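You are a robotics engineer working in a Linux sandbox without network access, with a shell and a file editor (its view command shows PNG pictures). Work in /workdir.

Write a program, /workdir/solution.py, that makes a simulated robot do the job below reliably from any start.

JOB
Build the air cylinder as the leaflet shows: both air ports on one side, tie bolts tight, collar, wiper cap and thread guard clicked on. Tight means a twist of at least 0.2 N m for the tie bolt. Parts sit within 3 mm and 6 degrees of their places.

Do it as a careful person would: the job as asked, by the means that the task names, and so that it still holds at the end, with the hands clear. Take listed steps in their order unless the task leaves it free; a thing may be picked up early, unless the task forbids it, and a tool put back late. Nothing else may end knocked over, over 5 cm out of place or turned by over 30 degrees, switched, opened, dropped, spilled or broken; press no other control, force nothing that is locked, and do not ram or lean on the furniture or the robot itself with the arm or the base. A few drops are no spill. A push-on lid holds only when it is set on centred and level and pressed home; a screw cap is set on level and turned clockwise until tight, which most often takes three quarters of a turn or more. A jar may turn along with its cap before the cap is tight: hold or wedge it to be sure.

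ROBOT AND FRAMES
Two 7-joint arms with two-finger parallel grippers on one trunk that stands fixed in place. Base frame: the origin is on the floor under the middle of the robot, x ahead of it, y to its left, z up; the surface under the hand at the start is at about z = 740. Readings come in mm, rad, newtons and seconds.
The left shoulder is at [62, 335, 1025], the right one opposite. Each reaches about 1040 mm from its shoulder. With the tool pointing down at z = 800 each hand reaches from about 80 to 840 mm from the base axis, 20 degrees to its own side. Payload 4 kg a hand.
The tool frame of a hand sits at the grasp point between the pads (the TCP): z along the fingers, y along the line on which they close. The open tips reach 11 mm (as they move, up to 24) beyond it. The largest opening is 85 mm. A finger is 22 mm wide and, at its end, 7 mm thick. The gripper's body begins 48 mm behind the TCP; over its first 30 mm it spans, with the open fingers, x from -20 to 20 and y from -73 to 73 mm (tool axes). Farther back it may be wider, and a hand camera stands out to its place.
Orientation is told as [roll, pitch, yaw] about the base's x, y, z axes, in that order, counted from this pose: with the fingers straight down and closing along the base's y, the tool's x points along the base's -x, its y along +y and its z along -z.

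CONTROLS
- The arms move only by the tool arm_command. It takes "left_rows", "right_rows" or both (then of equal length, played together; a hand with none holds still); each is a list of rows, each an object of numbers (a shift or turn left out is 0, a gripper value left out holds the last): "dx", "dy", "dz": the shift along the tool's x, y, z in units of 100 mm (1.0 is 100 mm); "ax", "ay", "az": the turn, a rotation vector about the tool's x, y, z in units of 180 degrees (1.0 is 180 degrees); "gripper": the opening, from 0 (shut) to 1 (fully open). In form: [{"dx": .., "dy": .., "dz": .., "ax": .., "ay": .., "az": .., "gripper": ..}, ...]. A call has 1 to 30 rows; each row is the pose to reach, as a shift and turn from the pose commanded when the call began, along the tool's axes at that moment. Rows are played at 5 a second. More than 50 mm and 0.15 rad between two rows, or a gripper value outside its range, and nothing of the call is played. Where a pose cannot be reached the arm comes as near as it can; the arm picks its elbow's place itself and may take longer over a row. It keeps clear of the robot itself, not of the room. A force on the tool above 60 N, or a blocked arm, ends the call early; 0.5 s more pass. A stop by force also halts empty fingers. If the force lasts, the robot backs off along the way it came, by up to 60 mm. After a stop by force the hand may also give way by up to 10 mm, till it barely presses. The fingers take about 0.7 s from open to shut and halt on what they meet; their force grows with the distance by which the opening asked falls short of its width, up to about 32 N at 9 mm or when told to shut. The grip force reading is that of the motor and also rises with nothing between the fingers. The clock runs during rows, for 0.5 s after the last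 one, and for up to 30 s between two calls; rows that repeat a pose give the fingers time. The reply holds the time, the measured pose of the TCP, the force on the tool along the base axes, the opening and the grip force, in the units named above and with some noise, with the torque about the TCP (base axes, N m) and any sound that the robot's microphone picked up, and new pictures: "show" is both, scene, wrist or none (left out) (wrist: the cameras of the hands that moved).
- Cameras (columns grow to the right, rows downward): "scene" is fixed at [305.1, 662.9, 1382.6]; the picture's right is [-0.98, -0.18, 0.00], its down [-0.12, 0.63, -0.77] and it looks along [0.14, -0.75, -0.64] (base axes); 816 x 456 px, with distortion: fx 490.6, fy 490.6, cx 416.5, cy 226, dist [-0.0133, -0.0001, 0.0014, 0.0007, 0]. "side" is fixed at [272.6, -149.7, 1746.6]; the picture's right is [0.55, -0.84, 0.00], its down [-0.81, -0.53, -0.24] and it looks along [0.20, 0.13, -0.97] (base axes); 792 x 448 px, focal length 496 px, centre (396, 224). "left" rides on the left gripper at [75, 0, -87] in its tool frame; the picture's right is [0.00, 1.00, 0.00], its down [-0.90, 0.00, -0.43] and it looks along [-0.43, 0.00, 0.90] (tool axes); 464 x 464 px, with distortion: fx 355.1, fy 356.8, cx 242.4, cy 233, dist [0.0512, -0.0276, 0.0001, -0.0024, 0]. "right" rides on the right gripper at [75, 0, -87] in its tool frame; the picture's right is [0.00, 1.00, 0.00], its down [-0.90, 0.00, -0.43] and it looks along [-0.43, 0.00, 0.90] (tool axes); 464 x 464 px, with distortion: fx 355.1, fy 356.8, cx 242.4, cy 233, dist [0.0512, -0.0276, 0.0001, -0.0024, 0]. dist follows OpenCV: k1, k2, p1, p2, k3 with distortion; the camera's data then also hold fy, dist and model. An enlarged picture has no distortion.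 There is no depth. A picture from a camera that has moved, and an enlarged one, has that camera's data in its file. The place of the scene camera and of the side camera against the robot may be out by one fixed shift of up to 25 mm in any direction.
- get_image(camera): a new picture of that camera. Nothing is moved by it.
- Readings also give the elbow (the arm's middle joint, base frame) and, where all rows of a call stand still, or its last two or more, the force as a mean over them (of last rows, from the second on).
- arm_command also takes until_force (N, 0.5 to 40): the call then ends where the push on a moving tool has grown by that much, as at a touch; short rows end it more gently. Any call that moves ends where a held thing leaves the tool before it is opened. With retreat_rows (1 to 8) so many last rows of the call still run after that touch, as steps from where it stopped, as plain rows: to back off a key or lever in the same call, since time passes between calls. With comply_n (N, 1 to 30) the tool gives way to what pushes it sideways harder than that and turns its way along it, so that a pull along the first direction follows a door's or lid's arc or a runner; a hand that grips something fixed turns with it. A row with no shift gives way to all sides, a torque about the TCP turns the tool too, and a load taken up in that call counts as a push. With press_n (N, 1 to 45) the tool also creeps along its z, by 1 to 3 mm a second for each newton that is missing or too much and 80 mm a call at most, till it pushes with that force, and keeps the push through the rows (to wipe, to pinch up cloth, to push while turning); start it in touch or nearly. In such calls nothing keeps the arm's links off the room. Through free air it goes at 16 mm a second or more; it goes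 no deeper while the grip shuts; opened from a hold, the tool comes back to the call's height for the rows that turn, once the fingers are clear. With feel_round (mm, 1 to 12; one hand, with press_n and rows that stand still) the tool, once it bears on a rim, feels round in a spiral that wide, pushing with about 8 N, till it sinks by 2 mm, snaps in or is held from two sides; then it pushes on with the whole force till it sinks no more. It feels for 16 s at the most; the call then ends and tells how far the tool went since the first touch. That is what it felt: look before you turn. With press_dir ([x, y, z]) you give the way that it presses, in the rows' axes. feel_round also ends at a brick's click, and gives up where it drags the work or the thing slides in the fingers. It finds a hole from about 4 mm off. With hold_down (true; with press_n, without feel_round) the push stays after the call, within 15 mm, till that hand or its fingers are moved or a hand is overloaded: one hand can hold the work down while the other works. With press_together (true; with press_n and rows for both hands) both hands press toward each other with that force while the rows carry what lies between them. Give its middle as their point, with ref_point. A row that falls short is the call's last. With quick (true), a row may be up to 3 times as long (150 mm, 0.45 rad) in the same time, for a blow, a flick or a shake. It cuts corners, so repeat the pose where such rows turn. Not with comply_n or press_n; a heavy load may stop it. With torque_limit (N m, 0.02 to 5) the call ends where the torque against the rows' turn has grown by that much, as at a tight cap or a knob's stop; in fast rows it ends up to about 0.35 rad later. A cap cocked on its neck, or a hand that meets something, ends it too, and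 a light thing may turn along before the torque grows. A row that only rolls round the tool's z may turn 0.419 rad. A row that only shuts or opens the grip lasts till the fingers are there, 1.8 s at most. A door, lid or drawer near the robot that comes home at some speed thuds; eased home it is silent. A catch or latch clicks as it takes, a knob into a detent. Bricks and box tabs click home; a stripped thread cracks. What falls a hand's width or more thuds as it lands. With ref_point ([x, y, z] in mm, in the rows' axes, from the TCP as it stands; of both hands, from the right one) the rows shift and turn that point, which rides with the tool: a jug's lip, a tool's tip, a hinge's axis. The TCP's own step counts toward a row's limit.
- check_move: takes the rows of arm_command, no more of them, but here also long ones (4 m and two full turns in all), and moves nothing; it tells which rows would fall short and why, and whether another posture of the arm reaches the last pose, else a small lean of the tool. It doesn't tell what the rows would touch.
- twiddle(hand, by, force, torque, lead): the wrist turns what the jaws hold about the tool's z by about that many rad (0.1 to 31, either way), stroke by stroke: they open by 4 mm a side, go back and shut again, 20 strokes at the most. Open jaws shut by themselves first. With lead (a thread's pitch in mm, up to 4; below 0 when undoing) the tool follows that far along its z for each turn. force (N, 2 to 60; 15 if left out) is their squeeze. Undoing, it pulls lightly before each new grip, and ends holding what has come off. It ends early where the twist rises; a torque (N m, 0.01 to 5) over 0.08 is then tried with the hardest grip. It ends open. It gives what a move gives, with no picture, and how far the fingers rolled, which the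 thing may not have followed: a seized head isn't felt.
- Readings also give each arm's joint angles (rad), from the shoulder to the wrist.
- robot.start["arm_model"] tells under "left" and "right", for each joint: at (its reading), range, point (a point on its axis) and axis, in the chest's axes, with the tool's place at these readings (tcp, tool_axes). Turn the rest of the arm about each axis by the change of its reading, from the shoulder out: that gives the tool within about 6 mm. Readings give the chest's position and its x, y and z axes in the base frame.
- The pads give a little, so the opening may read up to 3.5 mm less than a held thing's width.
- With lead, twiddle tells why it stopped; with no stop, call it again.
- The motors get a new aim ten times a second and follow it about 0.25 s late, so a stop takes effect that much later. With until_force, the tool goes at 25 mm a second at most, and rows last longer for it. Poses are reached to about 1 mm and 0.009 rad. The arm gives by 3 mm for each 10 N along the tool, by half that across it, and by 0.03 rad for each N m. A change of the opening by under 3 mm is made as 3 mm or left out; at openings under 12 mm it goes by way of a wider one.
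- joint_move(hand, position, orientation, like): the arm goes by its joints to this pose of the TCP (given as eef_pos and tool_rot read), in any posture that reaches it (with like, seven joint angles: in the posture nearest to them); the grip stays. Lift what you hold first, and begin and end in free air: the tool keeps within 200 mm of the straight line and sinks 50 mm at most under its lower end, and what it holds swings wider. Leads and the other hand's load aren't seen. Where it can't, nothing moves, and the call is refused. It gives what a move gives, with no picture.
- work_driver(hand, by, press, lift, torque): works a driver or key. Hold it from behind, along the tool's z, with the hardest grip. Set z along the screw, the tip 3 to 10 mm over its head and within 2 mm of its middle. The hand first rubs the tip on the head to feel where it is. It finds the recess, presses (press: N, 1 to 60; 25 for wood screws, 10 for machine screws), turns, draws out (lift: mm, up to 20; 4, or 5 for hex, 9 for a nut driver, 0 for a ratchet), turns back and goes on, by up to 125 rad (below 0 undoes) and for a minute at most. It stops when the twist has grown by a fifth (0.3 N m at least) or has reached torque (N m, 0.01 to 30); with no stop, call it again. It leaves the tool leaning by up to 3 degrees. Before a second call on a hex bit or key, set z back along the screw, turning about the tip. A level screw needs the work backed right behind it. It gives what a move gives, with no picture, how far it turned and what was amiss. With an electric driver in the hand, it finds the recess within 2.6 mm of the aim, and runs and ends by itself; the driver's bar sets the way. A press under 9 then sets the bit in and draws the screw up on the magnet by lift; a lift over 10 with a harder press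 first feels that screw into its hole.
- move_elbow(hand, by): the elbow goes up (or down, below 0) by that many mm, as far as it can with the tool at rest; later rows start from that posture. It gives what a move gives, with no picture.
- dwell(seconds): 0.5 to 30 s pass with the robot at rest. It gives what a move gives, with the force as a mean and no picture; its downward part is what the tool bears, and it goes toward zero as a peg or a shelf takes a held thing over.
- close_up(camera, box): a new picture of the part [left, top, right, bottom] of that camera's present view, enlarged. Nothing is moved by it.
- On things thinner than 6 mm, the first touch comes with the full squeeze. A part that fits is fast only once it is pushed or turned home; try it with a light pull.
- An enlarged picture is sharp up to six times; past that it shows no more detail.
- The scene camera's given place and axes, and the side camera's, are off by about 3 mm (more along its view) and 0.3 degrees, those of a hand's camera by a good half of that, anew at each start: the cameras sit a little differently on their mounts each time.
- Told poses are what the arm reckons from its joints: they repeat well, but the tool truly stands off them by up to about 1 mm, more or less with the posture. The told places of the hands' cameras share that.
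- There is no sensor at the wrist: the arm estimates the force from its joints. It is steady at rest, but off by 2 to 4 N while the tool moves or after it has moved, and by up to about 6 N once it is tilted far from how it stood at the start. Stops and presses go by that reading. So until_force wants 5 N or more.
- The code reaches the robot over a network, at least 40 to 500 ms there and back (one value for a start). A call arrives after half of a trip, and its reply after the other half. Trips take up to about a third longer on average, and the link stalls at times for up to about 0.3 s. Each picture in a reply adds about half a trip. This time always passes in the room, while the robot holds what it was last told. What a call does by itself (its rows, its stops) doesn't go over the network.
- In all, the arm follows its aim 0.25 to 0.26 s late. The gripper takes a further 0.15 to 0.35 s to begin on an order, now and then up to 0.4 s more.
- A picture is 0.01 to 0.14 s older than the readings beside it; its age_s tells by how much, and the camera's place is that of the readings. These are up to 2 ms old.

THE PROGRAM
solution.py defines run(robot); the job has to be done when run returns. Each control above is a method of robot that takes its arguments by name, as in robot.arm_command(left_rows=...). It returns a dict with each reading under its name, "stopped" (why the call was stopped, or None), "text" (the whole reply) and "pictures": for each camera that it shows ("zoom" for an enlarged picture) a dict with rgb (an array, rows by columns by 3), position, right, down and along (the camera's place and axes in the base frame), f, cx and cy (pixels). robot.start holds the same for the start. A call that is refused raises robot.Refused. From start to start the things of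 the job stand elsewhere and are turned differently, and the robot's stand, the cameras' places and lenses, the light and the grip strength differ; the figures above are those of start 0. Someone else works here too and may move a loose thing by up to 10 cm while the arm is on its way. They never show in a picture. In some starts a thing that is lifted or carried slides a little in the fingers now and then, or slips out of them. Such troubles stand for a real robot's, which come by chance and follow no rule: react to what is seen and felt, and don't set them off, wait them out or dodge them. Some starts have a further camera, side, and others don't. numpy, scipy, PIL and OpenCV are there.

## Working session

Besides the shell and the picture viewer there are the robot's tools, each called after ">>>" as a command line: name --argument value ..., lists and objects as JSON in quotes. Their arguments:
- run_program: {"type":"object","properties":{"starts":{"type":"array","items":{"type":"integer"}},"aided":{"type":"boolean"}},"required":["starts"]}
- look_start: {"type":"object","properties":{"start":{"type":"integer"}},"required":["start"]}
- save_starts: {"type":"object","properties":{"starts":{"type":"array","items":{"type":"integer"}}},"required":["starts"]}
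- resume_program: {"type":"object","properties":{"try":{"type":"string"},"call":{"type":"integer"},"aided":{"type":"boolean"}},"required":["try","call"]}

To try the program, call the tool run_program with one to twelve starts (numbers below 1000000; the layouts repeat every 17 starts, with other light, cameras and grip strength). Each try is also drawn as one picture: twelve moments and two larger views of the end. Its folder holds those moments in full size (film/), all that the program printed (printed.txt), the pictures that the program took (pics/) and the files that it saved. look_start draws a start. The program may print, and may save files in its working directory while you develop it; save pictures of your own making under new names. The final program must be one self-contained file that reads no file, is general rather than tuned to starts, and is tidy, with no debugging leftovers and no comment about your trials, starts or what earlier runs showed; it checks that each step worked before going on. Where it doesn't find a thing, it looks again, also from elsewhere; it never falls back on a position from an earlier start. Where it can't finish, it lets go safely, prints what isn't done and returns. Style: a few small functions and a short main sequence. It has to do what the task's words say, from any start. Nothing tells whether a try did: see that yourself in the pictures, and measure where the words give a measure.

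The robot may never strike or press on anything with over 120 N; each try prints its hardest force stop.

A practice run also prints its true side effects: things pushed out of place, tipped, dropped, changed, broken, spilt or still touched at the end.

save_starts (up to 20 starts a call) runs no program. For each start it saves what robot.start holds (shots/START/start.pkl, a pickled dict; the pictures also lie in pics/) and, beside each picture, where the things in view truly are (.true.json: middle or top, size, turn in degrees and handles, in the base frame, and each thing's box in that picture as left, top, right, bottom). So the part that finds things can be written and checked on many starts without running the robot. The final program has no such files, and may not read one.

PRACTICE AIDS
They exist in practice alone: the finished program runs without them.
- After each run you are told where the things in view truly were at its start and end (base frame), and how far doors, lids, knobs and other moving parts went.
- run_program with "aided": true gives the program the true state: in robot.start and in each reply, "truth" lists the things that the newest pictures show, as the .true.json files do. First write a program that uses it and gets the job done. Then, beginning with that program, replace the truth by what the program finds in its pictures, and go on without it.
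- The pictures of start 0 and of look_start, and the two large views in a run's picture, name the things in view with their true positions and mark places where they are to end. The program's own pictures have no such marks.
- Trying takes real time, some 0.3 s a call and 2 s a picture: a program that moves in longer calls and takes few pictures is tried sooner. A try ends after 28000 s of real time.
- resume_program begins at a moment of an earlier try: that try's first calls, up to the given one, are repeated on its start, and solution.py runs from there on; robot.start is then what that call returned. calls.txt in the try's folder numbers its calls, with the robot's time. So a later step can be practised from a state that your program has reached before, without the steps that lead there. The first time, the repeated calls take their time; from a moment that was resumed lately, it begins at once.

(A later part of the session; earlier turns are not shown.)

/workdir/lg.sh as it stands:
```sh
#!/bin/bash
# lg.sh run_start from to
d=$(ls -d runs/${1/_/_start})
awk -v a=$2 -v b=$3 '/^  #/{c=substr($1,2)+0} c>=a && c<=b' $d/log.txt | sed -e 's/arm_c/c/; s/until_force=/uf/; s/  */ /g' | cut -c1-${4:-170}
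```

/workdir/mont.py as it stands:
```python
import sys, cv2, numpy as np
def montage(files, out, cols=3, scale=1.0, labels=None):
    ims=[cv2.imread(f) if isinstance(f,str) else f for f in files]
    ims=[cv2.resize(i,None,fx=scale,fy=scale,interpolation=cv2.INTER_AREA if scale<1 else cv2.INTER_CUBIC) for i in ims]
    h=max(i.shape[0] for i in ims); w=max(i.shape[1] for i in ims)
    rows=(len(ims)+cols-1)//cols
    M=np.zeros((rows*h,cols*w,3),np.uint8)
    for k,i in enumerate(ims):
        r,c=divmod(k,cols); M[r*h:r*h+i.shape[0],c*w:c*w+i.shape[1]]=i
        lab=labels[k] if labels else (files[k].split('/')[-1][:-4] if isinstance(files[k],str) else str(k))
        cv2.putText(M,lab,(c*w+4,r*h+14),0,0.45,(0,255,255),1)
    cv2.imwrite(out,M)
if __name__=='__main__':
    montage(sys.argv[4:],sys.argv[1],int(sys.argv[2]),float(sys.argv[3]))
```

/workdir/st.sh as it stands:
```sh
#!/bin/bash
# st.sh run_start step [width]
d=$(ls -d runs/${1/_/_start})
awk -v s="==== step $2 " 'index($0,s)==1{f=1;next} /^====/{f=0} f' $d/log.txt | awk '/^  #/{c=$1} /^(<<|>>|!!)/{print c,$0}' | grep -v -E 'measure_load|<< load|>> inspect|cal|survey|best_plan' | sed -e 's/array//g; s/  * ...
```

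>>> run_program --starts '[208,209,210,211,212,213,214,215]' --aided true

```text
start 208: the program ran to its end; ended at 1350 s after 497 calls; force stops 0; side effects: none; picture: runs/057_start208/film.png
truly, at the start (base frame, mm): cylinder base middle [511.0, 95.0, 762.0], turned -87.0 degrees; barrel seal middle [565.0, -40.0, 755.0], turned -90.0 degrees; bumper ring middle [408.0, 100.0, 744.0], turned 74.0 degrees; piston rod middle [652.0, -382.0, 828.0], turned -77.0 degrees; piston seal middle [443.0, -246.0, 744.0], turned -174.0 degrees; guide ring middle [708.0, -248.0, 745.0], turned -53.0 degrees; magnet ring middle [384.0, 309.0, 744.0], turned -19.0 degrees; piston seal middle [360.0, -102.0, 744.0], turned 129.0 degrees; piston disc middle [619.0, -42.0, 744.0], turned -139.0 degrees; cylinder barrel middle [455.0, -39.0, 788.0], turned 113.0 degrees; stepped seal middle [488.0, 236.0, 745.0], turned -136.0 degrees; cylinder head middle [337.0, -360.0, 759.0], turned -37.0 degrees; guide bush middle [388.0, -179.0, 753.0], turned -98.0 degrees; tie bolt middle [566.0, -111.0, 826.0], turned -90.0 degrees; tie bolt middle [566.0, -167.0, 826.0], turned -90.0 degrees; tie bolt middle [566.0, -223.0, 826.0], turned -90.0 degrees
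truly, at the end (base frame, mm): cylinder base middle [511.0, 95.0, 762.0], turned -87.0 degrees; barrel seal middle [513.0, 85.0, 780.0], turned -28.0 degrees; bumper ring middle [408.0, 100.0, 744.0], turned 74.0 degrees; piston rod middle [652.0, -382.0, 828.0], turned -77.0 degrees; piston seal middle [443.0, -246.0, 744.0], turned -174.0 degrees; guide ring middle [708.0, -248.0, 745.0], turned -53.0 degrees; magnet ring middle [384.0, 309.0, 744.0], turned -19.0 degrees; piston seal middle [360.0, -102.0, 744.0], turned 129.0 degrees; piston disc middle [619.0, -42.0, 744.0], turned -139.0 degrees; cylinder barrel middle [455.0, -39.0, 788.0], turned 113.0 degrees; stepped seal middle [488.0, 236.0, 745.0], turned -136.0 degrees; cylinder head middle [337.0, -360.0, 759.0], turned -37.0 degrees; guide bush middle [388.0, -179.0, 753.0], turned -98.0 degrees; tie bolt middle [566.0, -111.0, 826.0], turned -90.0 degrees; tie bolt middle [566.0, -167.0, 826.0], turned -90.0 degrees; tie bolt middle [566.0, -223.0, 826.0], turned -90.0 degrees
DROP barrel seal 1.0 [519.  96. 960.]
[1#114] Trouble: the barrel seal is not home
[1#168] Trouble: the barrel seal is not home
[1#220] Trouble: the fingers do not get down round the barrel seal
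[1#274] Trouble: the barrel seal is not home
[1#327] Trouble: the fingers do not get down round the barrel seal
[1#394] Trouble: the barrel seal is not where it was
[1#440] Trouble: no arm can bring the barrel seal to the cylinder
[1#494] Trouble: the barrel seal is not home
[1#494] Not done: mount the barrel seal; mount the bumper ring; mount the piston rod; mount the pi
MB 371 t 1350.2 real 770 calls 497

start 209: the program ran to its end; ended at 3567 s after 1316 calls; force stops 0; side effects: none; picture: runs/057_start209/film.png
truly, at the start (base frame, mm): cylinder base middle [597.0, 66.0, 762.0], turned -64.0 degrees; barrel seal middle [715.0, -90.0, 755.0], turned -90.0 degrees; bumper ring middle [537.0, 331.0, 744.0], turned -171.0 degrees; piston rod middle [591.0, -359.0, 828.0], turned -151.0 degrees; piston seal middle [483.0, -33.0, 744.0], turned -8.0 degrees; guide ring middle [766.0, -68.0, 745.0], turned 139.0 degrees; magnet ring middle [460.0, 156.0, 744.0], turned -128.0 degrees; piston seal middle [595.0, -69.0, 744.0], turned 47.0 degrees; piston disc middle [529.0, -212.0, 744.0], turned -19.0 degrees; cylinder barrel middle [758.0, 49.0, 788.0], turned -148.0 degrees; stepped seal middle [594.0, 224.0, 745.0], turned 74.0 degrees; cylinder head middle [850.0, -350.0, 759.0], turned -144.0 degrees; guide bush middle [533.0, -151.0, 753.0], turned -175.0 degrees; tie bolt middle [716.0, -161.0, 826.0], turned -90.0 degrees; tie bolt middle [716.0, -217.0, 826.0], turned -90.0 degrees; tie bolt middle [716.0, -273.0, 826.0], turned -90.0 degrees
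truly, at the end (base frame, mm): cylinder base middle [597.0, 64.0, 762.0], turned -64.0 degrees; barrel seal middle [604.0, 68.0, 776.0], turned -64.0 degrees; bumper ring middle [605.0, 68.0, 784.0], turned 141.0 degrees; piston rod middle [605.0, 68.0, 852.0], turned -93.0 degrees; piston seal middle [605.0, 68.0, 825.0], turned -22.0 degrees; guide ring middle [605.0, 69.0, 808.0], turned 155.0 degrees; magnet ring middle [605.0, 69.0, 817.0], turned -115.0 degrees; piston seal middle [605.0, 69.0, 798.0], turned 65.0 degrees; piston disc middle [605.0, 68.0, 834.0], turned 87.0 degrees; cylinder barrel middle [605.0, 68.0, 826.0], turned -66.0 degrees; stepped seal middle [605.0, 68.0, 873.0], turned -10.0 degrees; cylinder head middle [598.0, 65.0, 890.0], turned -64.0 degrees; guide bush middle [605.0, 68.0, 905.0], turned 102.0 degrees; tie bolt middle [618.0, 108.0, 851.0], turned -78.0 degrees; tie bolt middle [644.0, 54.0, 851.0], turned -45.0 degrees; tie bolt middle [564.0, 81.0, 850.0], turned -49.0 degrees
DROP barrel seal 1.0 [606.  70. 959.]
[1#102] Trouble: the right hand falls short of its goal
DROP bumper ring 1.0 [603.  70. 960.]
DROP collar 0.87 [613.  -3. 957.]
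[9#393] Trouble: the collar slipped out of the fingers
[9#494] Trouble: the fingers missed the collar
DROP stepped seal 1.0 [603.  67. 960.]
[11#652] Trouble: the stepped seal is not seen in the fingers
[12#733] Trouble: the head is not home
[12#780] Trouble: the head is not home
[12#857] Trouble: the head is not home
[12#906] Trouble: the head is not home
DROP tie bolt 0.45 [789. -67. 953.]
[15#1034] Trouble: the tie bolt slipped out of the fingers
[18#1164] Trouble: the guide bush is not where it was
[20#1314] The cylinder is assembled.
MB 389 t 3567.0 real 1986 calls 1316

start 210: the program ran to its end; ended at 3615 s after 1391 calls; force stops 0; side effects: none; picture: runs/057_start210/film.png
truly, at the start (base frame, mm): cylinder base middle [616.0, -235.0, 762.0], turned -60.0 degrees; barrel seal middle [715.0, -40.0, 755.0], turned -90.0 degrees; bumper ring middle [491.0, 211.0, 744.0], turned -171.0 degrees; piston rod middle [697.0, -440.0, 812.0], turned 86.0 degrees; piston seal middle [474.0, 279.0, 744.0], turned -176.0 degrees; guide ring middle [827.0, -166.0, 745.0], turned 28.0 degrees; magnet ring middle [559.0, 294.0, 744.0], turned 78.0 degrees; piston seal middle [453.0, -362.0, 744.0], turned 173.0 degrees; piston disc middle [745.0, 94.0, 744.0], turned -77.0 degrees; cylinder barrel middle [738.0, 299.0, 788.0], turned -8.0 degrees; stepped seal middle [624.0, -2.0, 745.0], turned -37.0 degrees; cylinder head middle [461.0, -18.0, 759.0], turned -176.0 degrees; guide bush middle [750.0, 202.0, 753.0], turned 72.0 degrees; tie bolt middle [716.0, -111.0, 826.0], turned -90.0 degrees; tie bolt middle [716.0, -167.0, 826.0], turned -90.0 degrees; tie bolt middle [716.0, -223.0, 826.0], turned -90.0 degrees
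truly, at the end (base frame, mm): cylinder base middle [521.0, 94.0, 762.0], turned -60.0 degrees; barrel seal middle [528.0, 98.0, 776.0], turned 165.0 degrees; bumper ring middle [528.0, 98.0, 784.0], turned -76.0 degrees; piston rod middle [528.0, 98.0, 852.0], turned -149.0 degrees; piston seal middle [528.0, 98.0, 825.0], turned -78.0 degrees; guide ring middle [528.0, 98.0, 808.0], turned 69.0 degrees; magnet ring middle [528.0, 98.0, 817.0], turned 80.0 degrees; piston seal middle [528.0, 98.0, 798.0], turned 121.0 degrees; piston disc middle [528.0, 98.0, 834.0], turned -33.0 degrees; cylinder barrel middle [528.0, 98.0, 826.0], turned 128.0 degrees; stepped seal middle [528.0, 98.0, 873.0], turned 139.0 degrees; cylinder head middle [521.0, 94.0, 890.0], turned -60.0 degrees; guide bush middle [528.0, 98.0, 905.0], turned 28.0 degrees; tie bolt middle [538.0, 139.0, 851.0], turned -75.0 degrees; tie bolt middle [516.0, 57.0, 850.0], turned -90.0 degrees; tie bolt middle [568.0, 87.0, 851.0], turned -165.0 degrees
DROP piston rod 0.08 [ 643. -302.  998.]
[3#177] Trouble: the piston rod slipped out of the fingers
[3#291] Trouble: the piston rod slipped out of the fingers
[4#370] Trouble: the piston seal slipped out of the fingers
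[4#451] Trouble: the piston seal slipped out of the fingers
DROP magnet ring 0.08 [562. 279. 959.]
[6#591] Trouble: the magnet ring slipped out of the fingers
DROP collar 0.0 [582. -88. 961.]
[9#742] Trouble: the collar slipped out of the fingers
[9#852] Trouble: the collar is not home
DROP stepped seal 0.05 [621.   1. 962.]
[11#1065] Trouble: the stepped seal is not seen in the fingers
[20#1389] The cylinder is assembled.
MB 400 t 3615.1 real 1905 calls 1391

start 211: the program ran to its end; ended at 1329 s after 520 calls; force stops 0; side effects: none; picture: runs/057_start211/film.png
truly, at the start (base frame, mm): cylinder base middle [623.0, -25.0, 762.0], turned 171.0 degrees; barrel seal middle [715.0, -140.0, 755.0], turned -90.0 degrees; bumper ring middle [465.0, -130.0, 744.0], turned 85.0 degrees; piston rod middle [492.0, -518.0, 828.0], turned 138.0 degrees; piston seal middle [505.0, 38.0, 744.0], turned 45.0 degrees; guide ring middle [574.0, -188.0, 745.0], turned 134.0 degrees; magnet ring middle [649.0, 180.0, 744.0], turned -76.0 degrees; piston seal middle [661.0, -139.0, 744.0], turned -95.0 degrees; piston disc middle [515.0, 125.0, 744.0], turned -92.0 degrees; cylinder barrel middle [750.0, 185.0, 788.0], turned 44.0 degrees; stepped seal middle [640.0, 95.0, 745.0], turned 109.0 degrees; cylinder head middle [630.0, -446.0, 759.0], turned -70.0 degrees; guide bush middle [623.0, -315.0, 753.0], turned 179.0 degrees; tie bolt middle [716.0, -211.0, 826.0], turned -90.0 degrees; tie bolt middle [716.0, -267.0, 826.0], turned -90.0 degrees; tie bolt middle [716.0, -323.0, 826.0], turned -90.0 degrees
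truly, at the end (base frame, mm): cylinder base middle [542.0, -43.0, 762.0], turned 170.0 degrees; barrel seal middle [547.0, -43.0, 780.0], turned 150.0 degrees; bumper ring middle [465.0, -130.0, 744.0], turned 85.0 degrees; piston rod middle [492.0, -518.0, 828.0], turned 138.0 degrees; piston seal middle [505.0, 38.0, 744.0], turned 45.0 degrees; guide ring middle [574.0, -188.0, 745.0], turned 134.0 degrees; magnet ring middle [649.0, 180.0, 744.0], turned -76.0 degrees; piston seal middle [661.0, -139.0, 744.0], turned -95.0 degrees; piston disc middle [515.0, 125.0, 744.0], turned -92.0 degrees; cylinder barrel middle [750.0, 185.0, 788.0], turned 44.0 degrees; stepped seal middle [640.0, 95.0, 745.0], turned 109.0 degrees; cylinder head middle [630.0, -446.0, 759.0], turned -70.0 degrees; guide bush middle [623.0, -315.0, 753.0], turned 179.0 degrees; tie bolt middle [716.0, -211.0, 826.0], turned -90.0 degrees; tie bolt middle [716.0, -267.0, 826.0], turned -90.0 degrees; tie bolt middle [716.0, -323.0, 826.0], turned -90.0 degrees
DROP barrel seal 1.0 [540. -51. 960.]
[1#143] Trouble: the barrel seal is not home
[1#195] Trouble: the barrel seal is not home
[1#246] Trouble: the fingers do not get down round the barrel seal
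[1#298] Trouble: the barrel seal is not home
[1#349] Trouble: the fingers do not get down round the barrel seal
[1#401] Trouble: the barrel seal is not home
[1#459] Trouble: the barrel seal is not seen in the fingers
[1#517] Trouble: the fingers do not get down round the barrel seal
[1#517] Not done: mount the barrel seal; mount the bumper ring; mount the piston rod; mount the pi
MB 390 t 1328.5 real 757 calls 520

start 212: the program ran to its end; ended at 2497 s after 971 calls; force stops 0; side effects: none; picture: runs/057_start212/film.png
truly, at the start (base frame, mm): cylinder base middle [400.0, -32.0, 762.0], turned -85.0 degrees; barrel seal middle [565.0, -140.0, 755.0], turned -90.0 degrees; bumper ring middle [328.0, -224.0, 744.0], turned 101.0 degrees; piston rod middle [466.0, -237.0, 828.0], turned 104.0 degrees; piston seal middle [592.0, 52.0, 744.0], turned 118.0 degrees; guide ring middle [488.0, -162.0, 745.0], turned 175.0 degrees; magnet ring middle [341.0, 147.0, 744.0], turned -107.0 degrees; piston seal middle [289.0, -421.0, 744.0], turned -127.0 degrees; piston disc middle [474.0, -349.0, 744.0], turned 170.0 degrees; cylinder barrel middle [558.0, -35.0, 788.0], turned -103.0 degrees; stepped seal middle [286.0, 23.0, 745.0], turned 70.0 degrees; cylinder head middle [385.0, -434.0, 759.0], turned -6.0 degrees; guide bush middle [695.0, -415.0, 753.0], turned 70.0 degrees; tie bolt middle [566.0, -211.0, 826.0], turned -90.0 degrees; tie bolt middle [566.0, -267.0, 826.0], turned -90.0 degrees; tie bolt middle [566.0, -323.0, 826.0], turned -90.0 degrees
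truly, at the end (base frame, mm): cylinder base middle [397.0, -34.0, 762.0], turned -85.0 degrees; barrel seal middle [405.0, -33.0, 776.0], turned 170.0 degrees; bumper ring middle [405.0, -33.0, 784.0], turned 67.0 degrees; piston rod middle [405.0, -33.0, 852.0], turned -119.0 degrees; piston seal middle [406.0, -33.0, 798.0], turned 62.0 degrees; guide ring middle [405.0, -33.0, 808.0], turned -54.0 degrees; magnet ring middle [406.0, -33.0, 817.0], turned -88.0 degrees; piston seal middle [405.0, -33.0, 825.0], turned 168.0 degrees; piston disc middle [405.0, -33.0, 834.0], turned -32.0 degrees; cylinder barrel middle [406.0, -33.0, 826.0], turned -129.0 degrees; stepped seal middle [405.0, -33.0, 873.0], turned -106.0 degrees; cylinder head middle [397.0, -34.0, 890.0], turned -85.0 degrees; guide bush middle [405.0, -33.0, 905.0], turned 89.0 degrees; tie bolt middle [372.0, -6.0, 850.0], turned -116.0 degrees; tie bolt middle [437.0, -61.0, 851.0], turned -37.0 degrees; tie bolt middle [377.0, -66.0, 850.0], turned 38.0 degrees
DROP piston rod 0.92 [415. -47. 960.]
[3#136] Trouble: the piston rod slipped out of the fingers
[3#201] Trouble: the piston rod slipped out of the fingers
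DROP piston seal 1.0 [406. -34. 960.]
[7#391] Trouble: the piston seal slipped out of the fingers
DROP piston disc 1.0 [405. -34. 960.]
[8#432] Trouble: the piston disc slipped out of the fingers
[9#467] Trouble: the collar slipped out of the fingers
DROP collar 0.63 [ 412. -147.  963.]
[9#554] Trouble: the collar slipped out of the fingers
DROP barrel 0.12 [541. -34. 963.]
[10#678] Trouble: the barrel slipped out of the fingers
[20#969] The cylinder is assembled.
MB 386 t 2496.4 real 1431 calls 971

start 213: the program ran to its end; ended at 4429 s after 1540 calls; force stops 0; side effects: none; picture: runs/057_start213/film.png
truly, at the start (base frame, mm): cylinder base middle [462.0, 77.0, 762.0], turned -91.0 degrees; barrel seal middle [565.0, -40.0, 755.0], turned -90.0 degrees; bumper ring middle [317.0, 109.0, 744.0], turned -20.0 degrees; piston rod middle [723.0, -177.0, 828.0], turned 71.0 degrees; piston seal middle [363.0, 30.0, 744.0], turned -176.0 degrees; guide ring middle [379.0, -285.0, 745.0], turned 63.0 degrees; magnet ring middle [423.0, 239.0, 744.0], turned 103.0 degrees; piston seal middle [314.0, -128.0, 744.0], turned -96.0 degrees; piston disc middle [366.0, -45.0, 744.0], turned -107.0 degrees; cylinder barrel middle [332.0, 191.0, 788.0], turned 87.0 degrees; stepped seal middle [601.0, 50.0, 745.0], turned -86.0 degrees; cylinder head middle [453.0, -174.0, 759.0], turned -91.0 degrees; guide bush middle [552.0, 167.0, 753.0], turned -60.0 degrees; tie bolt middle [566.0, -111.0, 826.0], turned -90.0 degrees; tie bolt middle [566.0, -167.0, 826.0], turned -90.0 degrees; tie bolt middle [566.0, -223.0, 826.0], turned -90.0 degrees
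truly, at the end (base frame, mm): cylinder base middle [462.0, 77.0, 762.0], turned -91.0 degrees; barrel seal middle [470.0, 77.0, 776.0], turned 74.0 degrees; bumper ring middle [470.0, 77.0, 784.0], turned 58.0 degrees; piston rod middle [470.0, 77.0, 852.0], turned 111.0 degrees; piston seal middle [471.0, 77.0, 825.0], turned 46.0 degrees; guide ring middle [470.0, 77.0, 808.0], turned 28.0 degrees; magnet ring middle [470.0, 77.0, 817.0], turned -80.0 degrees; piston seal middle [471.0, 77.0, 798.0], turned 135.0 degrees; piston disc middle [471.0, 77.0, 834.0], turned -96.0 degrees; cylinder barrel middle [471.0, 77.0, 826.0], turned 147.0 degrees; stepped seal middle [471.0, 77.0, 873.0], turned 144.0 degrees; cylinder head middle [462.0, 77.0, 890.0], turned -91.0 degrees; guide bush middle [470.0, 77.0, 905.0], turned -14.0 degrees; tie bolt middle [439.0, 47.0, 850.0], turned 30.0 degrees; tie bolt middle [500.0, 106.0, 851.0], turned 14.0 degrees; tie bolt middle [440.0, 107.0, 850.0], turned 11.0 degrees
DROP magnet ring 0.7 [454. 122. 953.]
[6#220] Trouble: the magnet ring slipped out of the fingers
[9#363] Trouble: the collar slipped out of the fingers
[9#455] Trouble: the collar slipped out of the fingers
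DROP stepped seal 0.82 [493.  68. 963.]
[11#605] Trouble: the stepped seal is not seen in the fingers
DROP head 0.22 [ 476. -123.  964.]
[12#698] Trouble: the head slipped out of the fingers
DROP tie bolt 0.89 [517.  11. 961.]
[15#855] Trouble: the tie bolt slipped out of the fingers
[15#902] Trouble: the fingers do not get down round the tie bolt
[15#937] Trouble: the tie bolt is not where it was
[15#985] Trouble: stopped in row 12 (right hand): the arm was blocked (upper arm on something outsi
DROP guide bush 0.22 [541. 153. 963.]
[18#1109] Trouble: the guide bush slipped out of the fingers
[18#1250] Trouble: the guide bush slipped out of the fingers
[18#1387] Trouble: the guide bush slipped out of the fingers
[20#1538] The cylinder is assembled.
MB 450 t 4429.1 real 2054 calls 1540

start 214: the program ran to its end; ended at 3255 s after 1188 calls; force stops 0; side effects: none; picture: runs/057_start214/film.png
truly, at the start (base frame, mm): cylinder base middle [718.0, 28.0, 762.0], turned 88.0 degrees; barrel seal middle [715.0, -90.0, 755.0], turned -90.0 degrees; bumper ring middle [444.0, 36.0, 744.0], turned 152.0 degrees; piston rod middle [594.0, -175.0, 828.0], turned 145.0 degrees; piston seal middle [515.0, 187.0, 744.0], turned 8.0 degrees; guide ring middle [513.0, -283.0, 745.0], turned 23.0 degrees; magnet ring middle [539.0, 77.0, 744.0], turned -147.0 degrees; piston seal middle [463.0, -79.0, 744.0], turned -24.0 degrees; piston disc middle [612.0, -330.0, 744.0], turned -66.0 degrees; cylinder barrel middle [667.0, 275.0, 788.0], turned 71.0 degrees; stepped seal middle [617.0, 184.0, 745.0], turned -172.0 degrees; cylinder head middle [817.0, -281.0, 759.0], turned -75.0 degrees; guide bush middle [635.0, 97.0, 753.0], turned 78.0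 degrees; tie bolt middle [716.0, -161.0, 826.0], turned -90.0 degrees; tie bolt middle [716.0, -217.0, 826.0], turned -90.0 degrees; tie bolt middle [716.0, -273.0, 826.0], turned -90.0 degrees
truly, at the end (base frame, mm): cylinder base middle [639.0, 8.0, 762.0], turned 89.0 degrees; barrel seal middle [632.0, 8.0, 776.0], turned -76.0 degrees; bumper ring middle [632.0, 8.0, 784.0], turned 4.0 degrees; piston rod middle [632.0, 8.0, 852.0], turned 161.0 degrees; piston seal middle [632.0, 9.0, 825.0], turned -171.0 degrees; guide ring middle [632.0, 8.0, 808.0], turned -157.0 degrees; magnet ring middle [632.0, 9.0, 817.0], turned 77.0 degrees; piston seal middle [632.0, 8.0, 798.0], turned -36.0 degrees; piston disc middle [632.0, 9.0, 834.0], turned 63.0 degrees; cylinder barrel middle [632.0, 9.0, 826.0], turned 93.0 degrees; stepped seal middle [632.0, 9.0, 873.0], turned -128.0 degrees; cylinder head middle [640.0, 8.0, 890.0], turned 89.0 degrees; guide bush middle [632.0, 9.0, 905.0], turned 76.0 degrees; tie bolt middle [601.0, -21.0, 851.0], turned -60.0 degrees; tie bolt middle [662.0, 38.0, 850.0], turned -91.0 degrees; tie bolt middle [661.0, -22.0, 850.0], turned 80.0 degrees
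DROP piston seal 1.0 [ 631.    9. 1000.]
[7#269] Trouble: the piston seal slipped out of the fingers
DROP barrel 0.0 [666. 276. 960.]
[10#376] Trouble: the barrel slipped out of the fingers
DROP tie bolt 0.0 [ 717. -331.  960.]
[13#520] Trouble: the tie bolt slipped out of the fingers
DROP tie bolt 1.0 [602.  39. 960.]
[15#637] Trouble: the tie bolt slipped out of the fingers
[16#754] Trouble: the tie bolt is not where it was
[16#831] Trouble: the fingers missed the tie bolt
DROP wiper cap 0.74 [519.  45. 953.]
[19#1025] Trouble: the wiper cap slipped out of the fingers
[20#1186] The cylinder is assembled.
MB 382 t 3254.9 real 1769 calls 1188

start 215: the program ran to its end; ended at 2837 s after 1107 calls; force stops 0; side effects: none; picture: runs/057_start215/film.png
truly, at the start (base frame, mm): cylinder base middle [461.0, 73.0, 762.0], turned -92.0 degrees; barrel seal middle [565.0, -40.0, 755.0], turned -90.0 degrees; bumper ring middle [356.0, -7.0, 744.0], turned -136.0 degrees; piston rod middle [666.0, -235.0, 828.0], turned -177.0 degrees; piston seal middle [320.0, -105.0, 744.0], turned 89.0 degrees; guide ring middle [389.0, -197.0, 745.0], turned 57.0 degrees; magnet ring middle [420.0, 212.0, 744.0], turned -61.0 degrees; piston seal middle [299.0, -213.0, 744.0], turned -16.0 degrees; piston disc middle [307.0, 158.0, 744.0], turned -60.0 degrees; cylinder barrel middle [452.0, -94.0, 788.0], turned -150.0 degrees; stepped seal middle [572.0, 288.0, 745.0], turned -163.0 degrees; cylinder head middle [446.0, -365.0, 759.0], turned -113.0 degrees; guide bush middle [534.0, 196.0, 753.0], turned 2.0 degrees; tie bolt middle [566.0, -111.0, 826.0], turned -90.0 degrees; tie bolt middle [566.0, -167.0, 826.0], turned -90.0 degrees; tie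 bolt middle [566.0, -223.0, 826.0], turned -90.0 degrees
truly, at the end (base frame, mm): cylinder base middle [462.0, 73.0, 762.0], turned -92.0 degrees; barrel seal middle [469.0, 72.0, 776.0], turned -152.0 degrees; bumper ring middle [470.0, 73.0, 784.0], turned 48.0 degrees; piston rod middle [470.0, 73.0, 852.0], turned -149.0 degrees; piston seal middle [470.0, 72.0, 825.0], turned 70.0 degrees; guide ring middle [470.0, 72.0, 808.0], turned -124.0 degrees; magnet ring middle [470.0, 72.0, 817.0], turned -155.0 degrees; piston seal middle [470.0, 72.0, 798.0], turned -169.0 degrees; piston disc middle [470.0, 72.0, 834.0], turned -21.0 degrees; cylinder barrel middle [470.0, 72.0, 826.0], turned 86.0 degrees; stepped seal middle [507.0, 439.0, 751.0], turned 14.0 degrees; cylinder head middle [446.0, -365.0, 759.0], turned -113.0 degrees; guide bush middle [534.0, 196.0, 753.0], turned 2.0 degrees; tie bolt middle [566.0, -111.0, 826.0], turned -90.0 degrees; tie bolt middle [566.0, -167.0, 826.0], turned -90.0 degrees; tie bolt middle [566.0, -223.0, 826.0], turned -90.0 degrees
[2#100] Trouble: the bumper ring is not seen in the fingers
DROP guide ring 1.0 [470.  72. 960.]
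[5#243] Trouble: the guide ring slipped out of the fingers
DROP magnet ring 0.78 [407. 103. 958.]
[6#292] Trouble: the magnet ring slipped out of the fingers
[9#474] Trouble: the collar is not home
DROP stepped seal 0.34 [549. 209. 960.]
[11#560] Trouble: the stepped seal is not seen in the fingers
[11#662] Trouble: the stepped seal is not where it was
[11#733] Trouble: a stepped seal is not found
[11#804] Trouble: a stepped seal is not found
[11#884] Trouble: a stepped seal is not found
[11#958] Trouble: a stepped seal is not found
[11#1033] Trouble: a stepped seal is not found
[11#1104] Trouble: a stepped seal is not found
[11#1104] Not done: mount the stepped seal; mount the head; set in tie bolt 1; set in tie bolt 2; se
MB 467 t 2836.6 real 1525 calls 1107
```

```bash
cd /workdir; echo 208; ./st.sh 057_208 1 150 | head -34; echo 211; ./st.sh 057_211 1 150 | head -24
```

```text
208
#63 >> pick barrel seal [565.31 -39.74 753.7 ] left cost 0.4 lean 0.0 rise 0
#72 >> put goal [518.98 95.22 774. ] entry 785
#74 !! DROP barrel seal k 1.00 [519.18 95.91 960.21]
#94 << inspect (([3.17, -4.28, 7.2 ]), ([7.4, 0.3, -4.9]))
#94 >> press_home 
#114 << inspect (([1.16, -4.8 , 3.88]), ([7.8, 0.1, 89.5]))
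#114 !! Trouble: the barrel seal is not home
#148 << inspect (([0.35, -5.42, 4.36]), ([7.6, 0.3, 86.6]))
#148 >> press_home 
#168 << inspect (([1.19, -9.5 , 1.32]), ([2.5, 1.9, -99. ]))
#168 !! Trouble: the barrel seal is not home
#202 << inspect (([3.88, -3.54, 9.59]), ([4.9, -1.4, -6.2]))
#214 << identify barrel seal near [523. 92. 786.] views 3 score 0.45 (([519.45, 85.75, 778.78]), ([-0.04, -0.09, 1. ])) 3s
#214 >> pick barrel seal [519.53 85.93 776.79] left cost 0.2 lean 0.1 rise 0
#220 !! Trouble: the fingers do not get down round the barrel seal
#254 << inspect (([3.65, -3.52, 9.41]), ([4.9, -1.4, -5.6]))
#254 >> press_home 
#274 << inspect (([-2.14, -10.74, 1.21]), ([3.2, -0.1, -92.6]))
#274 !! Trouble: the barrel seal is not home
#308 << inspect None
#320 << identify barrel seal near [525. 78. 780.] views 3 score 0.46 (([515.99, 83.31, 779.93]), ([-0.06, -0.17, 0.98])) 3s
#320 << plan_aside barrel seal cost 17.2 (([466. , -142.5, 740. ]), ([0., 0., 1.]), 31) 0s
#320 >> pick barrel seal [516.11 83.65 777.96] left cost 16.3 lean 0.18 rise 0
#327 !! Trouble: the fingers do not get down round the barrel seal
#361 << inspect None
#373 << identify barrel seal near [517. 85. 780.] views 3 score 0.46 (([515.37, 83.26, 780.35]), ([-0.09, -0.2 , 0.98])) 3s
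#373 << plan_aside barrel seal cost 17.2 (([466. , -142.5, 740. ]), ([0., 0., 1.]), 31) 9s
#373 >> set_aside 
#373 >> pick barrel seal [515.54 83.66 778.4 ] left cost 17.2 lean 0.22 rise 0
#383 >> put goal [466. -142.5 740. ] entry 740
#390 >> pick barrel seal [466. -142.5 740. ] left cost 1.0 lean 0.0 rise 0
#394 !! Trouble: the barrel seal is not where it was
#428 << inspect (([0.49, -5.75, 8.81]), ([5.5, -2.5, 60.3]))
#440 << identify barrel seal near [519. 90. 785.] views 3 score 0.45 (([515.9 , 82.2 , 780.27]), ([-0.07, -0.24, 0.97])) 3s
211
#87 >> pick barrel seal [713.46 -140.69 753.7 ] right cost 0.7 lean 0.0 rise 0
#99 >> put goal [540.22 -51.07 774. ] entry 785
#104 !! DROP barrel seal k 1.00 [540.49 -50.98 959.6 ]
#124 << inspect (([1.28, 1.78, 12. ]), ([-6. , 3. , 3.4]))
#124 >> press_home 
#143 << inspect (([1.32, 2.9 , 9.47]), ([-7.1, 7. , -35.8]))
#143 !! Trouble: the barrel seal is not home
#175 << inspect (([1.62, 1.48, 10.74]), ([-4.7, 7.1, 4.9]))
#175 >> press_home 
#195 << inspect (([1.19, -0.18, 11.74]), ([-4.7, 3.3, 3.1]))
#195 !! Trouble: the barrel seal is not home
#227 << inspect (([0.49, 2.56, 11.3 ]), ([-9.5, 1.6, 3.9]))
#239 << identify barrel seal near [541. -48. 787.] views 3 score 0.51 (([539.6 , -40.09, 779.54]), ([-0.05, 0.25, 0.97])) 2s
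#239 >> pick barrel seal [539.69 -40.59 777.61] right cost 0.4 lean 0.26 rise 0
#246 !! Trouble: the fingers do not get down round the barrel seal
#278 << inspect (([0.9 , -0.21, 11.57]), ([-4.5, 3.6, 3.1]))
#278 >> press_home 
#298 << inspect (([0.56, 5.56, 7.15]), ([-8.3, 0.5, -1.8]))
#298 !! Trouble: the barrel seal is not home
#330 << inspect (([-0.01, 5.49, 6.89]), ([-7.6, -0.1, -0.3]))
#342 << identify barrel seal near [540. -45. 783.] views 3 score 0.49 (([539.96, -41.17, 777.73]), ([-0.08, 0.09, 0.99])) 3s
#342 >> pick barrel seal [540.11 -41.35 775.74] right cost 0.2 lean 0.12 rise 0
#349 !! Trouble: the fingers do not get down round the barrel seal
#381 << inspect (([0.02, 5.55, 6.91]), ([-7.4, -0.2, -1.2]))
```

```bash
cd /workdir && python3 sf.py 057_208:80:230:"barrel seal"
```

```text
21
```

View /workdir/m1.png

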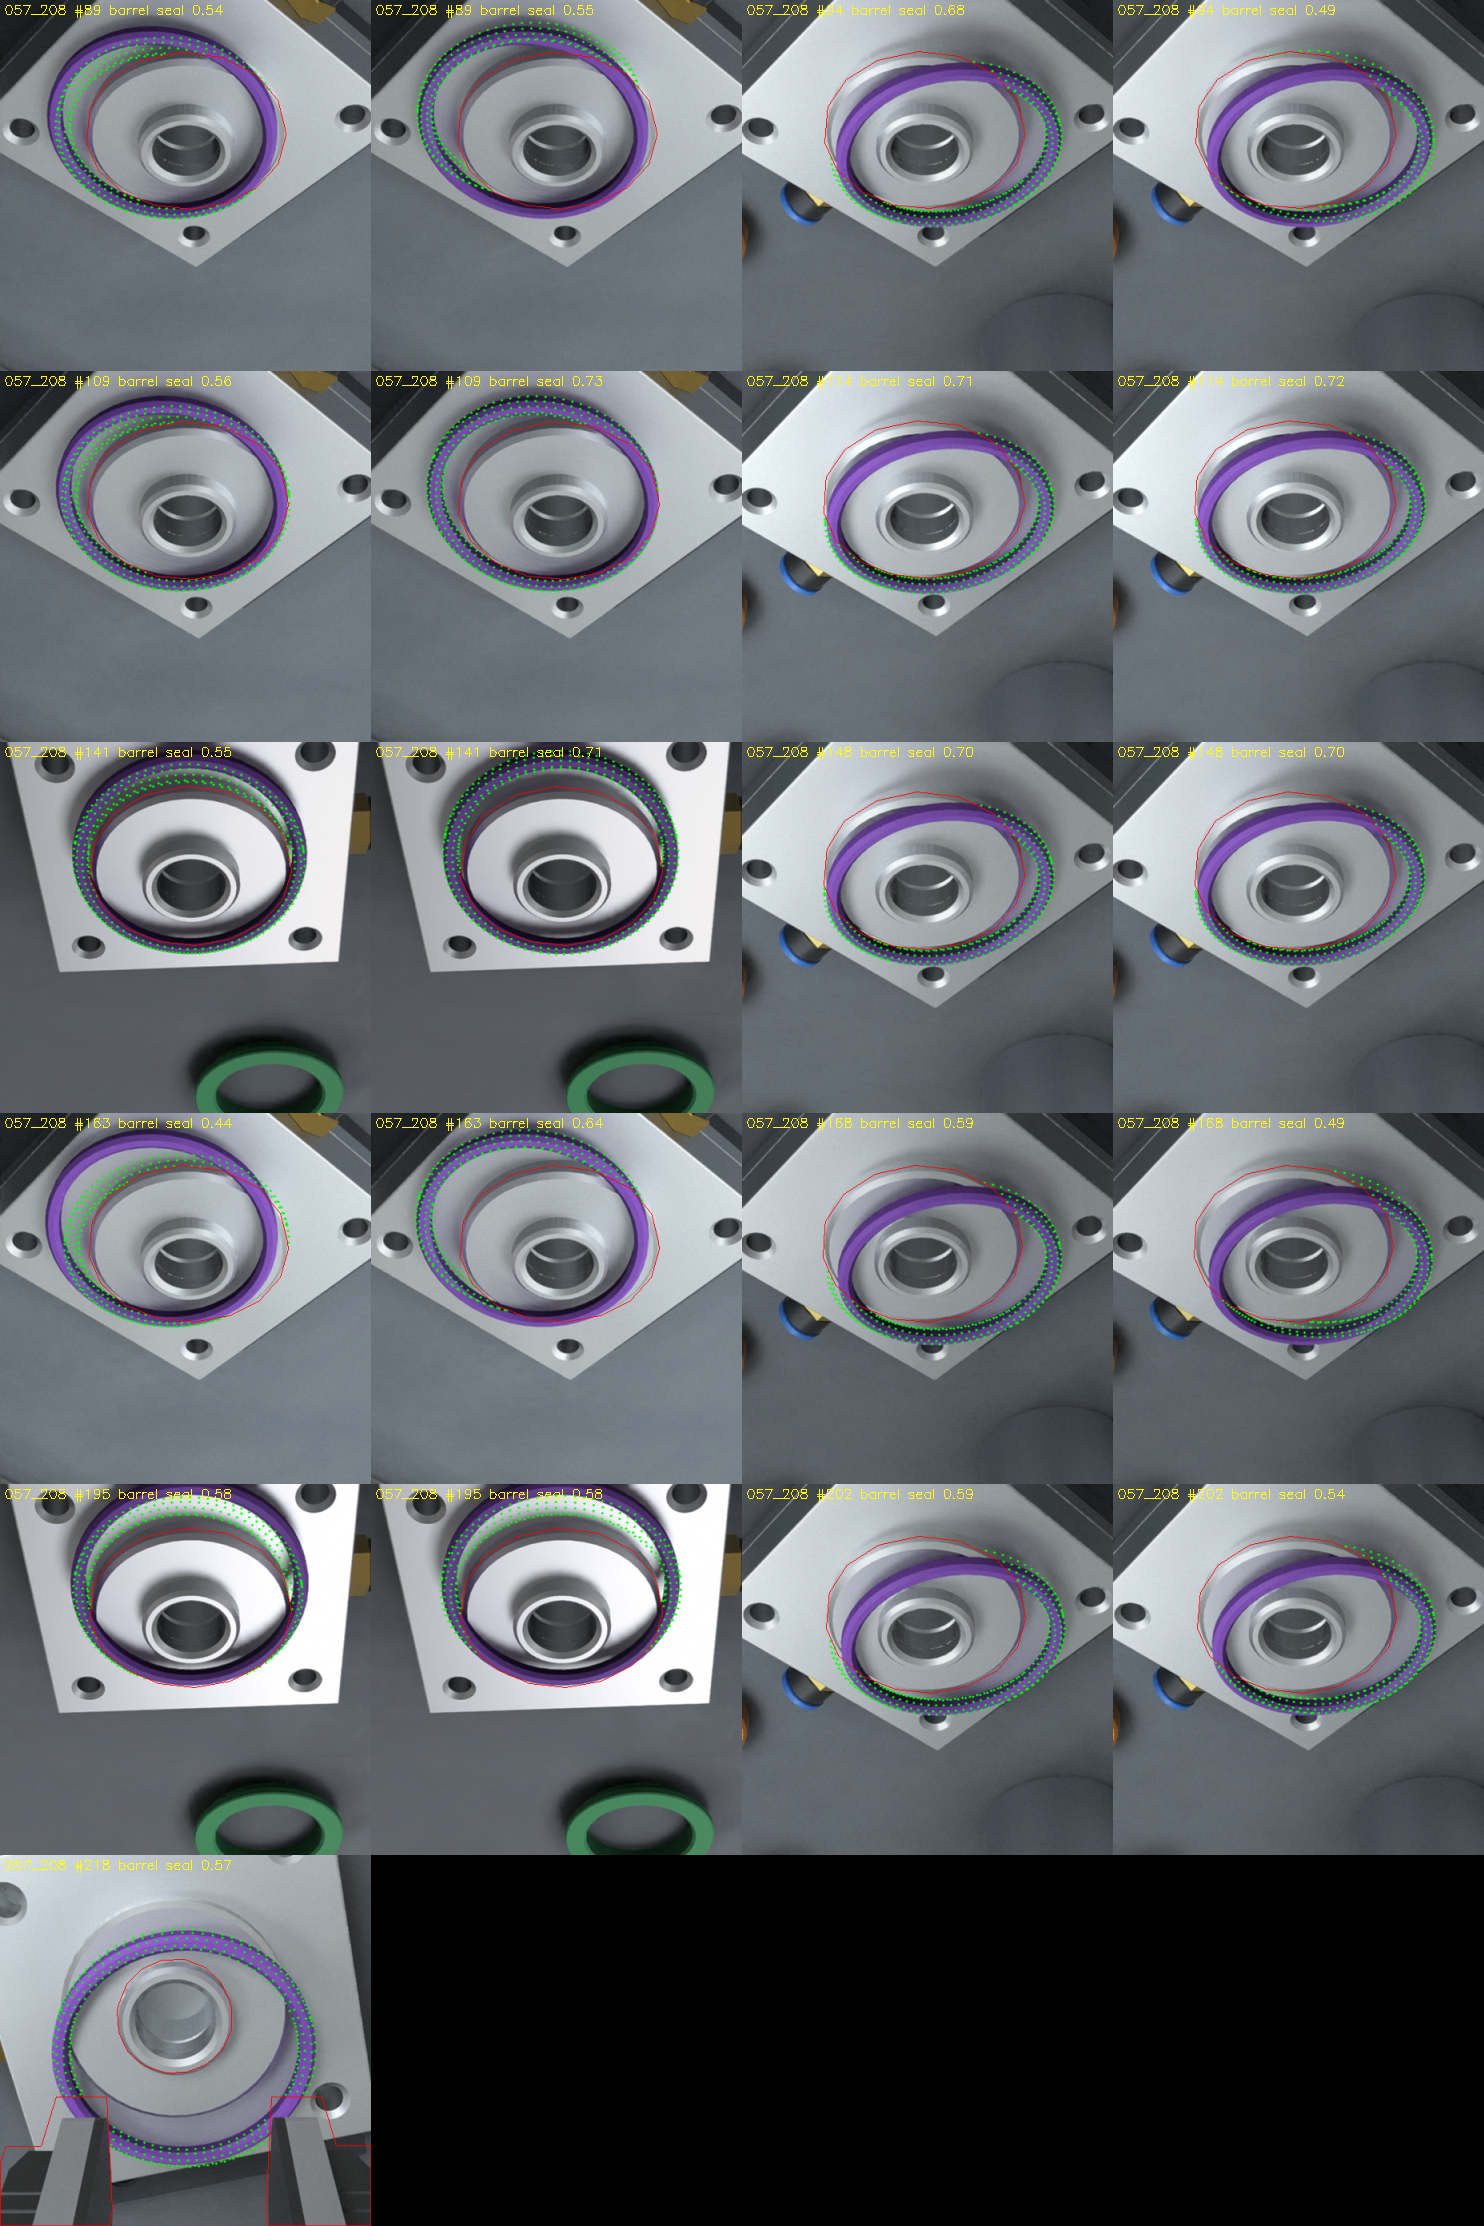

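```bash
cd /workdir && echo 215-2; ./lg.sh 057_215 88 101 150 | grep -v close_up; echo 215-9; ./st.sh 057_215 9 150 | head; echo 215-11; ./st.sh 057_215 11 150 | head -14;  echo 209-12; ./st.sh 057_209 12 150 | head -30; echo 209-18; ./lg.sh 057_209 1163 1164; ./st.sh 057_209 18 150 | head -8
```

```text
215-2
 #88 c l t240.4 n4 p[437.3, 40.5, 974.0] F[1.6, 0.1, 0.4] w85.3
 #89 joint l t247.5 n0 p[356.1, -6.2, 971.4] F[-0.4, -0.6, -0.1] w85.3
 #90 c l t254.6 n5 uf12 p[355.6, -6.1, 814.6] F[0.1, -1.1, 0.4] w54.3
 fit bumper ring [355.77 -6.69 740.24] moved [ 0.9 -0.31 0.24] rot [ 0. -0. -0.] score 0.72 col 0.99 vis 1.00
 #92 c l t256.0 n2 p[357.0, -6.8, 804.7] F[-1.0, -0.7, 0.9] w54.3
 #93 c l t259.1 n12 uf6 p[357.2, -6.9, 764.7] F[-1.1, -0.9, 1.9] w54.3
 #94 c l t261.2 n4 p[357.3, -6.9, 764.8] F[-1.1, -0.8, 1.8] w31.3
 #95 c l t263.0 n6 p[357.4, -6.7, 785.0] F[0.0, 0.1, -0.3] w31.3
 #96 c l t264.5 n4 p[357.5, -6.6, 815.5] F[-0.4, 1.9, -2.4] w31.3
>> put goal [469.92 71.92 780. ] entry 785
 #97 c l t266.4 n6 p[357.2, -7.2, 984.9] F[-0.8, -0.5, 0.3] w31.3
 #98 joint l t268.1 n0 p[471.7, 72.0, 984.3] F[-1.1, -1.7, -0.4] w31.3
 #99 c l t275.5 n6 uf12 p[471.7, 71.6, 821.3] F[0.5, 0.6, 1.4] w31.3
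>> measure_load 
 fit bumper ring [474.09 71.07 800.05] moved [ 3.91 -0.85 3.31] rot [-0.1 -3.2 -1.5] score 0.14 col 0.03 vis 0.83
 fit bumper ring [470.41 71.66 787.25] moved [ 0.23 -0.26 -9.49] rot [-0.8 7.6 -1.7] score 0.29 col 0.06 vis 0.98
!! Trouble: the bumper ring is not seen in the fingers
 #101 c l t278.5 n6 p[471.0, 71.7, 984.9] F[-1.2, -0.5, -0.6] w31.3
215-9
#435 >> pick collar [474.24 -253.14 740. ] right cost 2.1 lean 0.0 rise 31
#444 >> put goal [469.45 71.97 838. ] entry 940
#458 << inspect (([0.7 , -0.26, 1.46]), ([0.1, 0. , -0. ]))
#458 >> press_home 
#474 << inspect (([0.52, -0.25, 2.86]), ([0. , -0. , -0.1]))
#474 !! Trouble: the collar is not home
#501 << inspect (([0.85, -0.32, 1.5 ]), ([-0.1, 0.1, -0.3]))
#501 >> press_home 
#515 << inspect (([0.6 , 0.03, 1.1 ]), ([0.2, 0.1, 0. ]))
215-11
#544 >> pick stepped seal [573.42 287.88 740. ] left cost 4.7 lean 0.0 rise 0
#553 >> put goal [469.81 72. 868. ] entry 940
#555 !! DROP stepped seal k 0.34 [548.76 209.34 960.26]
#560 !! Trouble: the stepped seal is not seen in the fingers
#599 << inspect None
#611 << identify stepped seal near [572. 288. 744.] views 3 score 0.00 (([494.03, 252.42, 757.79]), ([-0.01, -0.69, 0.72])) 4s
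#624 << identify stepped seal near [509. 402. 764.] views 3 score 0.08 (([523.44, 418.32, 769.57]), ([0.73, -0.65, 0.23])) 4s
#638 << identify stepped seal near [733. -162. 744.] views 3 score 0.00 (([831.48, -239.21, 773.51]), ([0.65, -0.71, 0.28])) 3s
#653 << identify stepped seal near [733. -214. 744.] views 3 score 0.01 (([630.54, -220.2 , 777.68]), ([-0.87, 0. , 0.5 ])) 4s
#653 >> pick stepped seal [571.82 288.28 739.76] left cost 4.7 lean 0.0 rise 0
#662 !! Trouble: the stepped seal is not where it was
#695 << inspect None
#707 << identify stepped seal near [509. 402. 764.] views 3 score 0.08 (([522.86, 417.55, 771.5 ]), ([0.72, -0.64, 0.25])) 5s
#719 << identify stepped seal near [613. -2. 744.] views 3 score 0.00 None 5s
209-12
 >> pick head [854.91 -354.98 740. ] right cost 2.1 lean 0.45 rise 0
#693 >> put goal [604.14 67.45 871. ] entry 940
#715 << inspect (([0.65, -0.24, 0.62]), ([-0.1, 0. , -3. ]))
#715 >> press_home 
#733 << inspect (([1.23, -0.2 , 0.53]), ([-0.1, 0. , -2.9]))
#733 !! Trouble: the head is not home
#763 << inspect (([1.2 , -0.1 , 0.57]), ([-0.1, 0.1, -2.8]))
#763 >> press_home 
#780 << inspect (([1.15, -0.3 , 0.5 ]), ([-0.1, 0.1, -2.7]))
#780 !! Trouble: the head is not home
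#810 << inspect (([1.37, -0.12, 0.55]), ([-0.1, 0.1, -2.6]))
#810 >> pick head [604.67 67.68 871.55] right cost 1.0 lean 0.15 rise 0
#818 >> put goal [603.29 67.79 871. ] entry 940
#839 << inspect (([0.56, 0.18, 0.45]), ([-0. , 0. , -3.2]))
#839 >> press_home 
#857 << inspect (([0.56, 0.59, 0.75]), ([0. , 0.1, -3.6]))
#857 !! Trouble: the head is not home
#887 << inspect (([0.57, 0.61, 0.42]), ([-0. , 0.1, -3.7]))
#887 >> press_home 
#906 << inspect (([1.03, 0.63, 0.39]), ([-0. , 0. , -4.3]))
#906 !! Trouble: the head is not home
#936 << inspect (([0.95, 0.43, 0.47]), ([0. , 0. , -4.3]))
#936 >> pick head [604.35 68.48 871.47] right cost 1.0 lean 0.15 rise 0
#944 >> put goal [603.4 68.05 871. ] entry 940
#959 << inspect (([0.08, 0.46, 0.47]), ([0. , 0. , -0.2]))
209-18
 #1163 c l t3145.0 n5 uf12 p[533.3, -149.0, 833.0] F[1.0, -0.3, -0.7] w37.6
 #1164 close_up left
 fit guide bush [ 538.26 -156.94 740. ] moved [ 4.65 -7.89 -0. ] rot [-0. 0. 0.] score 0.00 col 0.11 vis 1.00
!! Trouble: the guide bush is not where it was
>> survey 
#1161 >> pick guide bush [533.61 -149.05 740. ] left cost 3.0 lean 0.0 rise 0
#1164 !! Trouble: the guide bush is not where it was
#1195 << inspect None
#1206 << identify guide bush near [534. -149. 753.] views 3 score 0.36 (([504.18, -57.9 , 751.15]), ([0.74, -0.67, 0.02])) 2s
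#1218 << identify guide bush near [504. -58. 751.] views 3 score 0.32 (([504.18, -57.79, 751.37]), ([0.73, -0.68, 0. ])) 2s
#1218 << plan_aside guide bush cost 5.2 (([480.11, 2.18, 740. ]), ([0., 0., 1.]), 23.2) 2s
#1218 >> set_aside 
#1218 >> pick guide bush [494.65 -48.94 751.3 ] right cost 5.2 lean 0.78 rise 0
```

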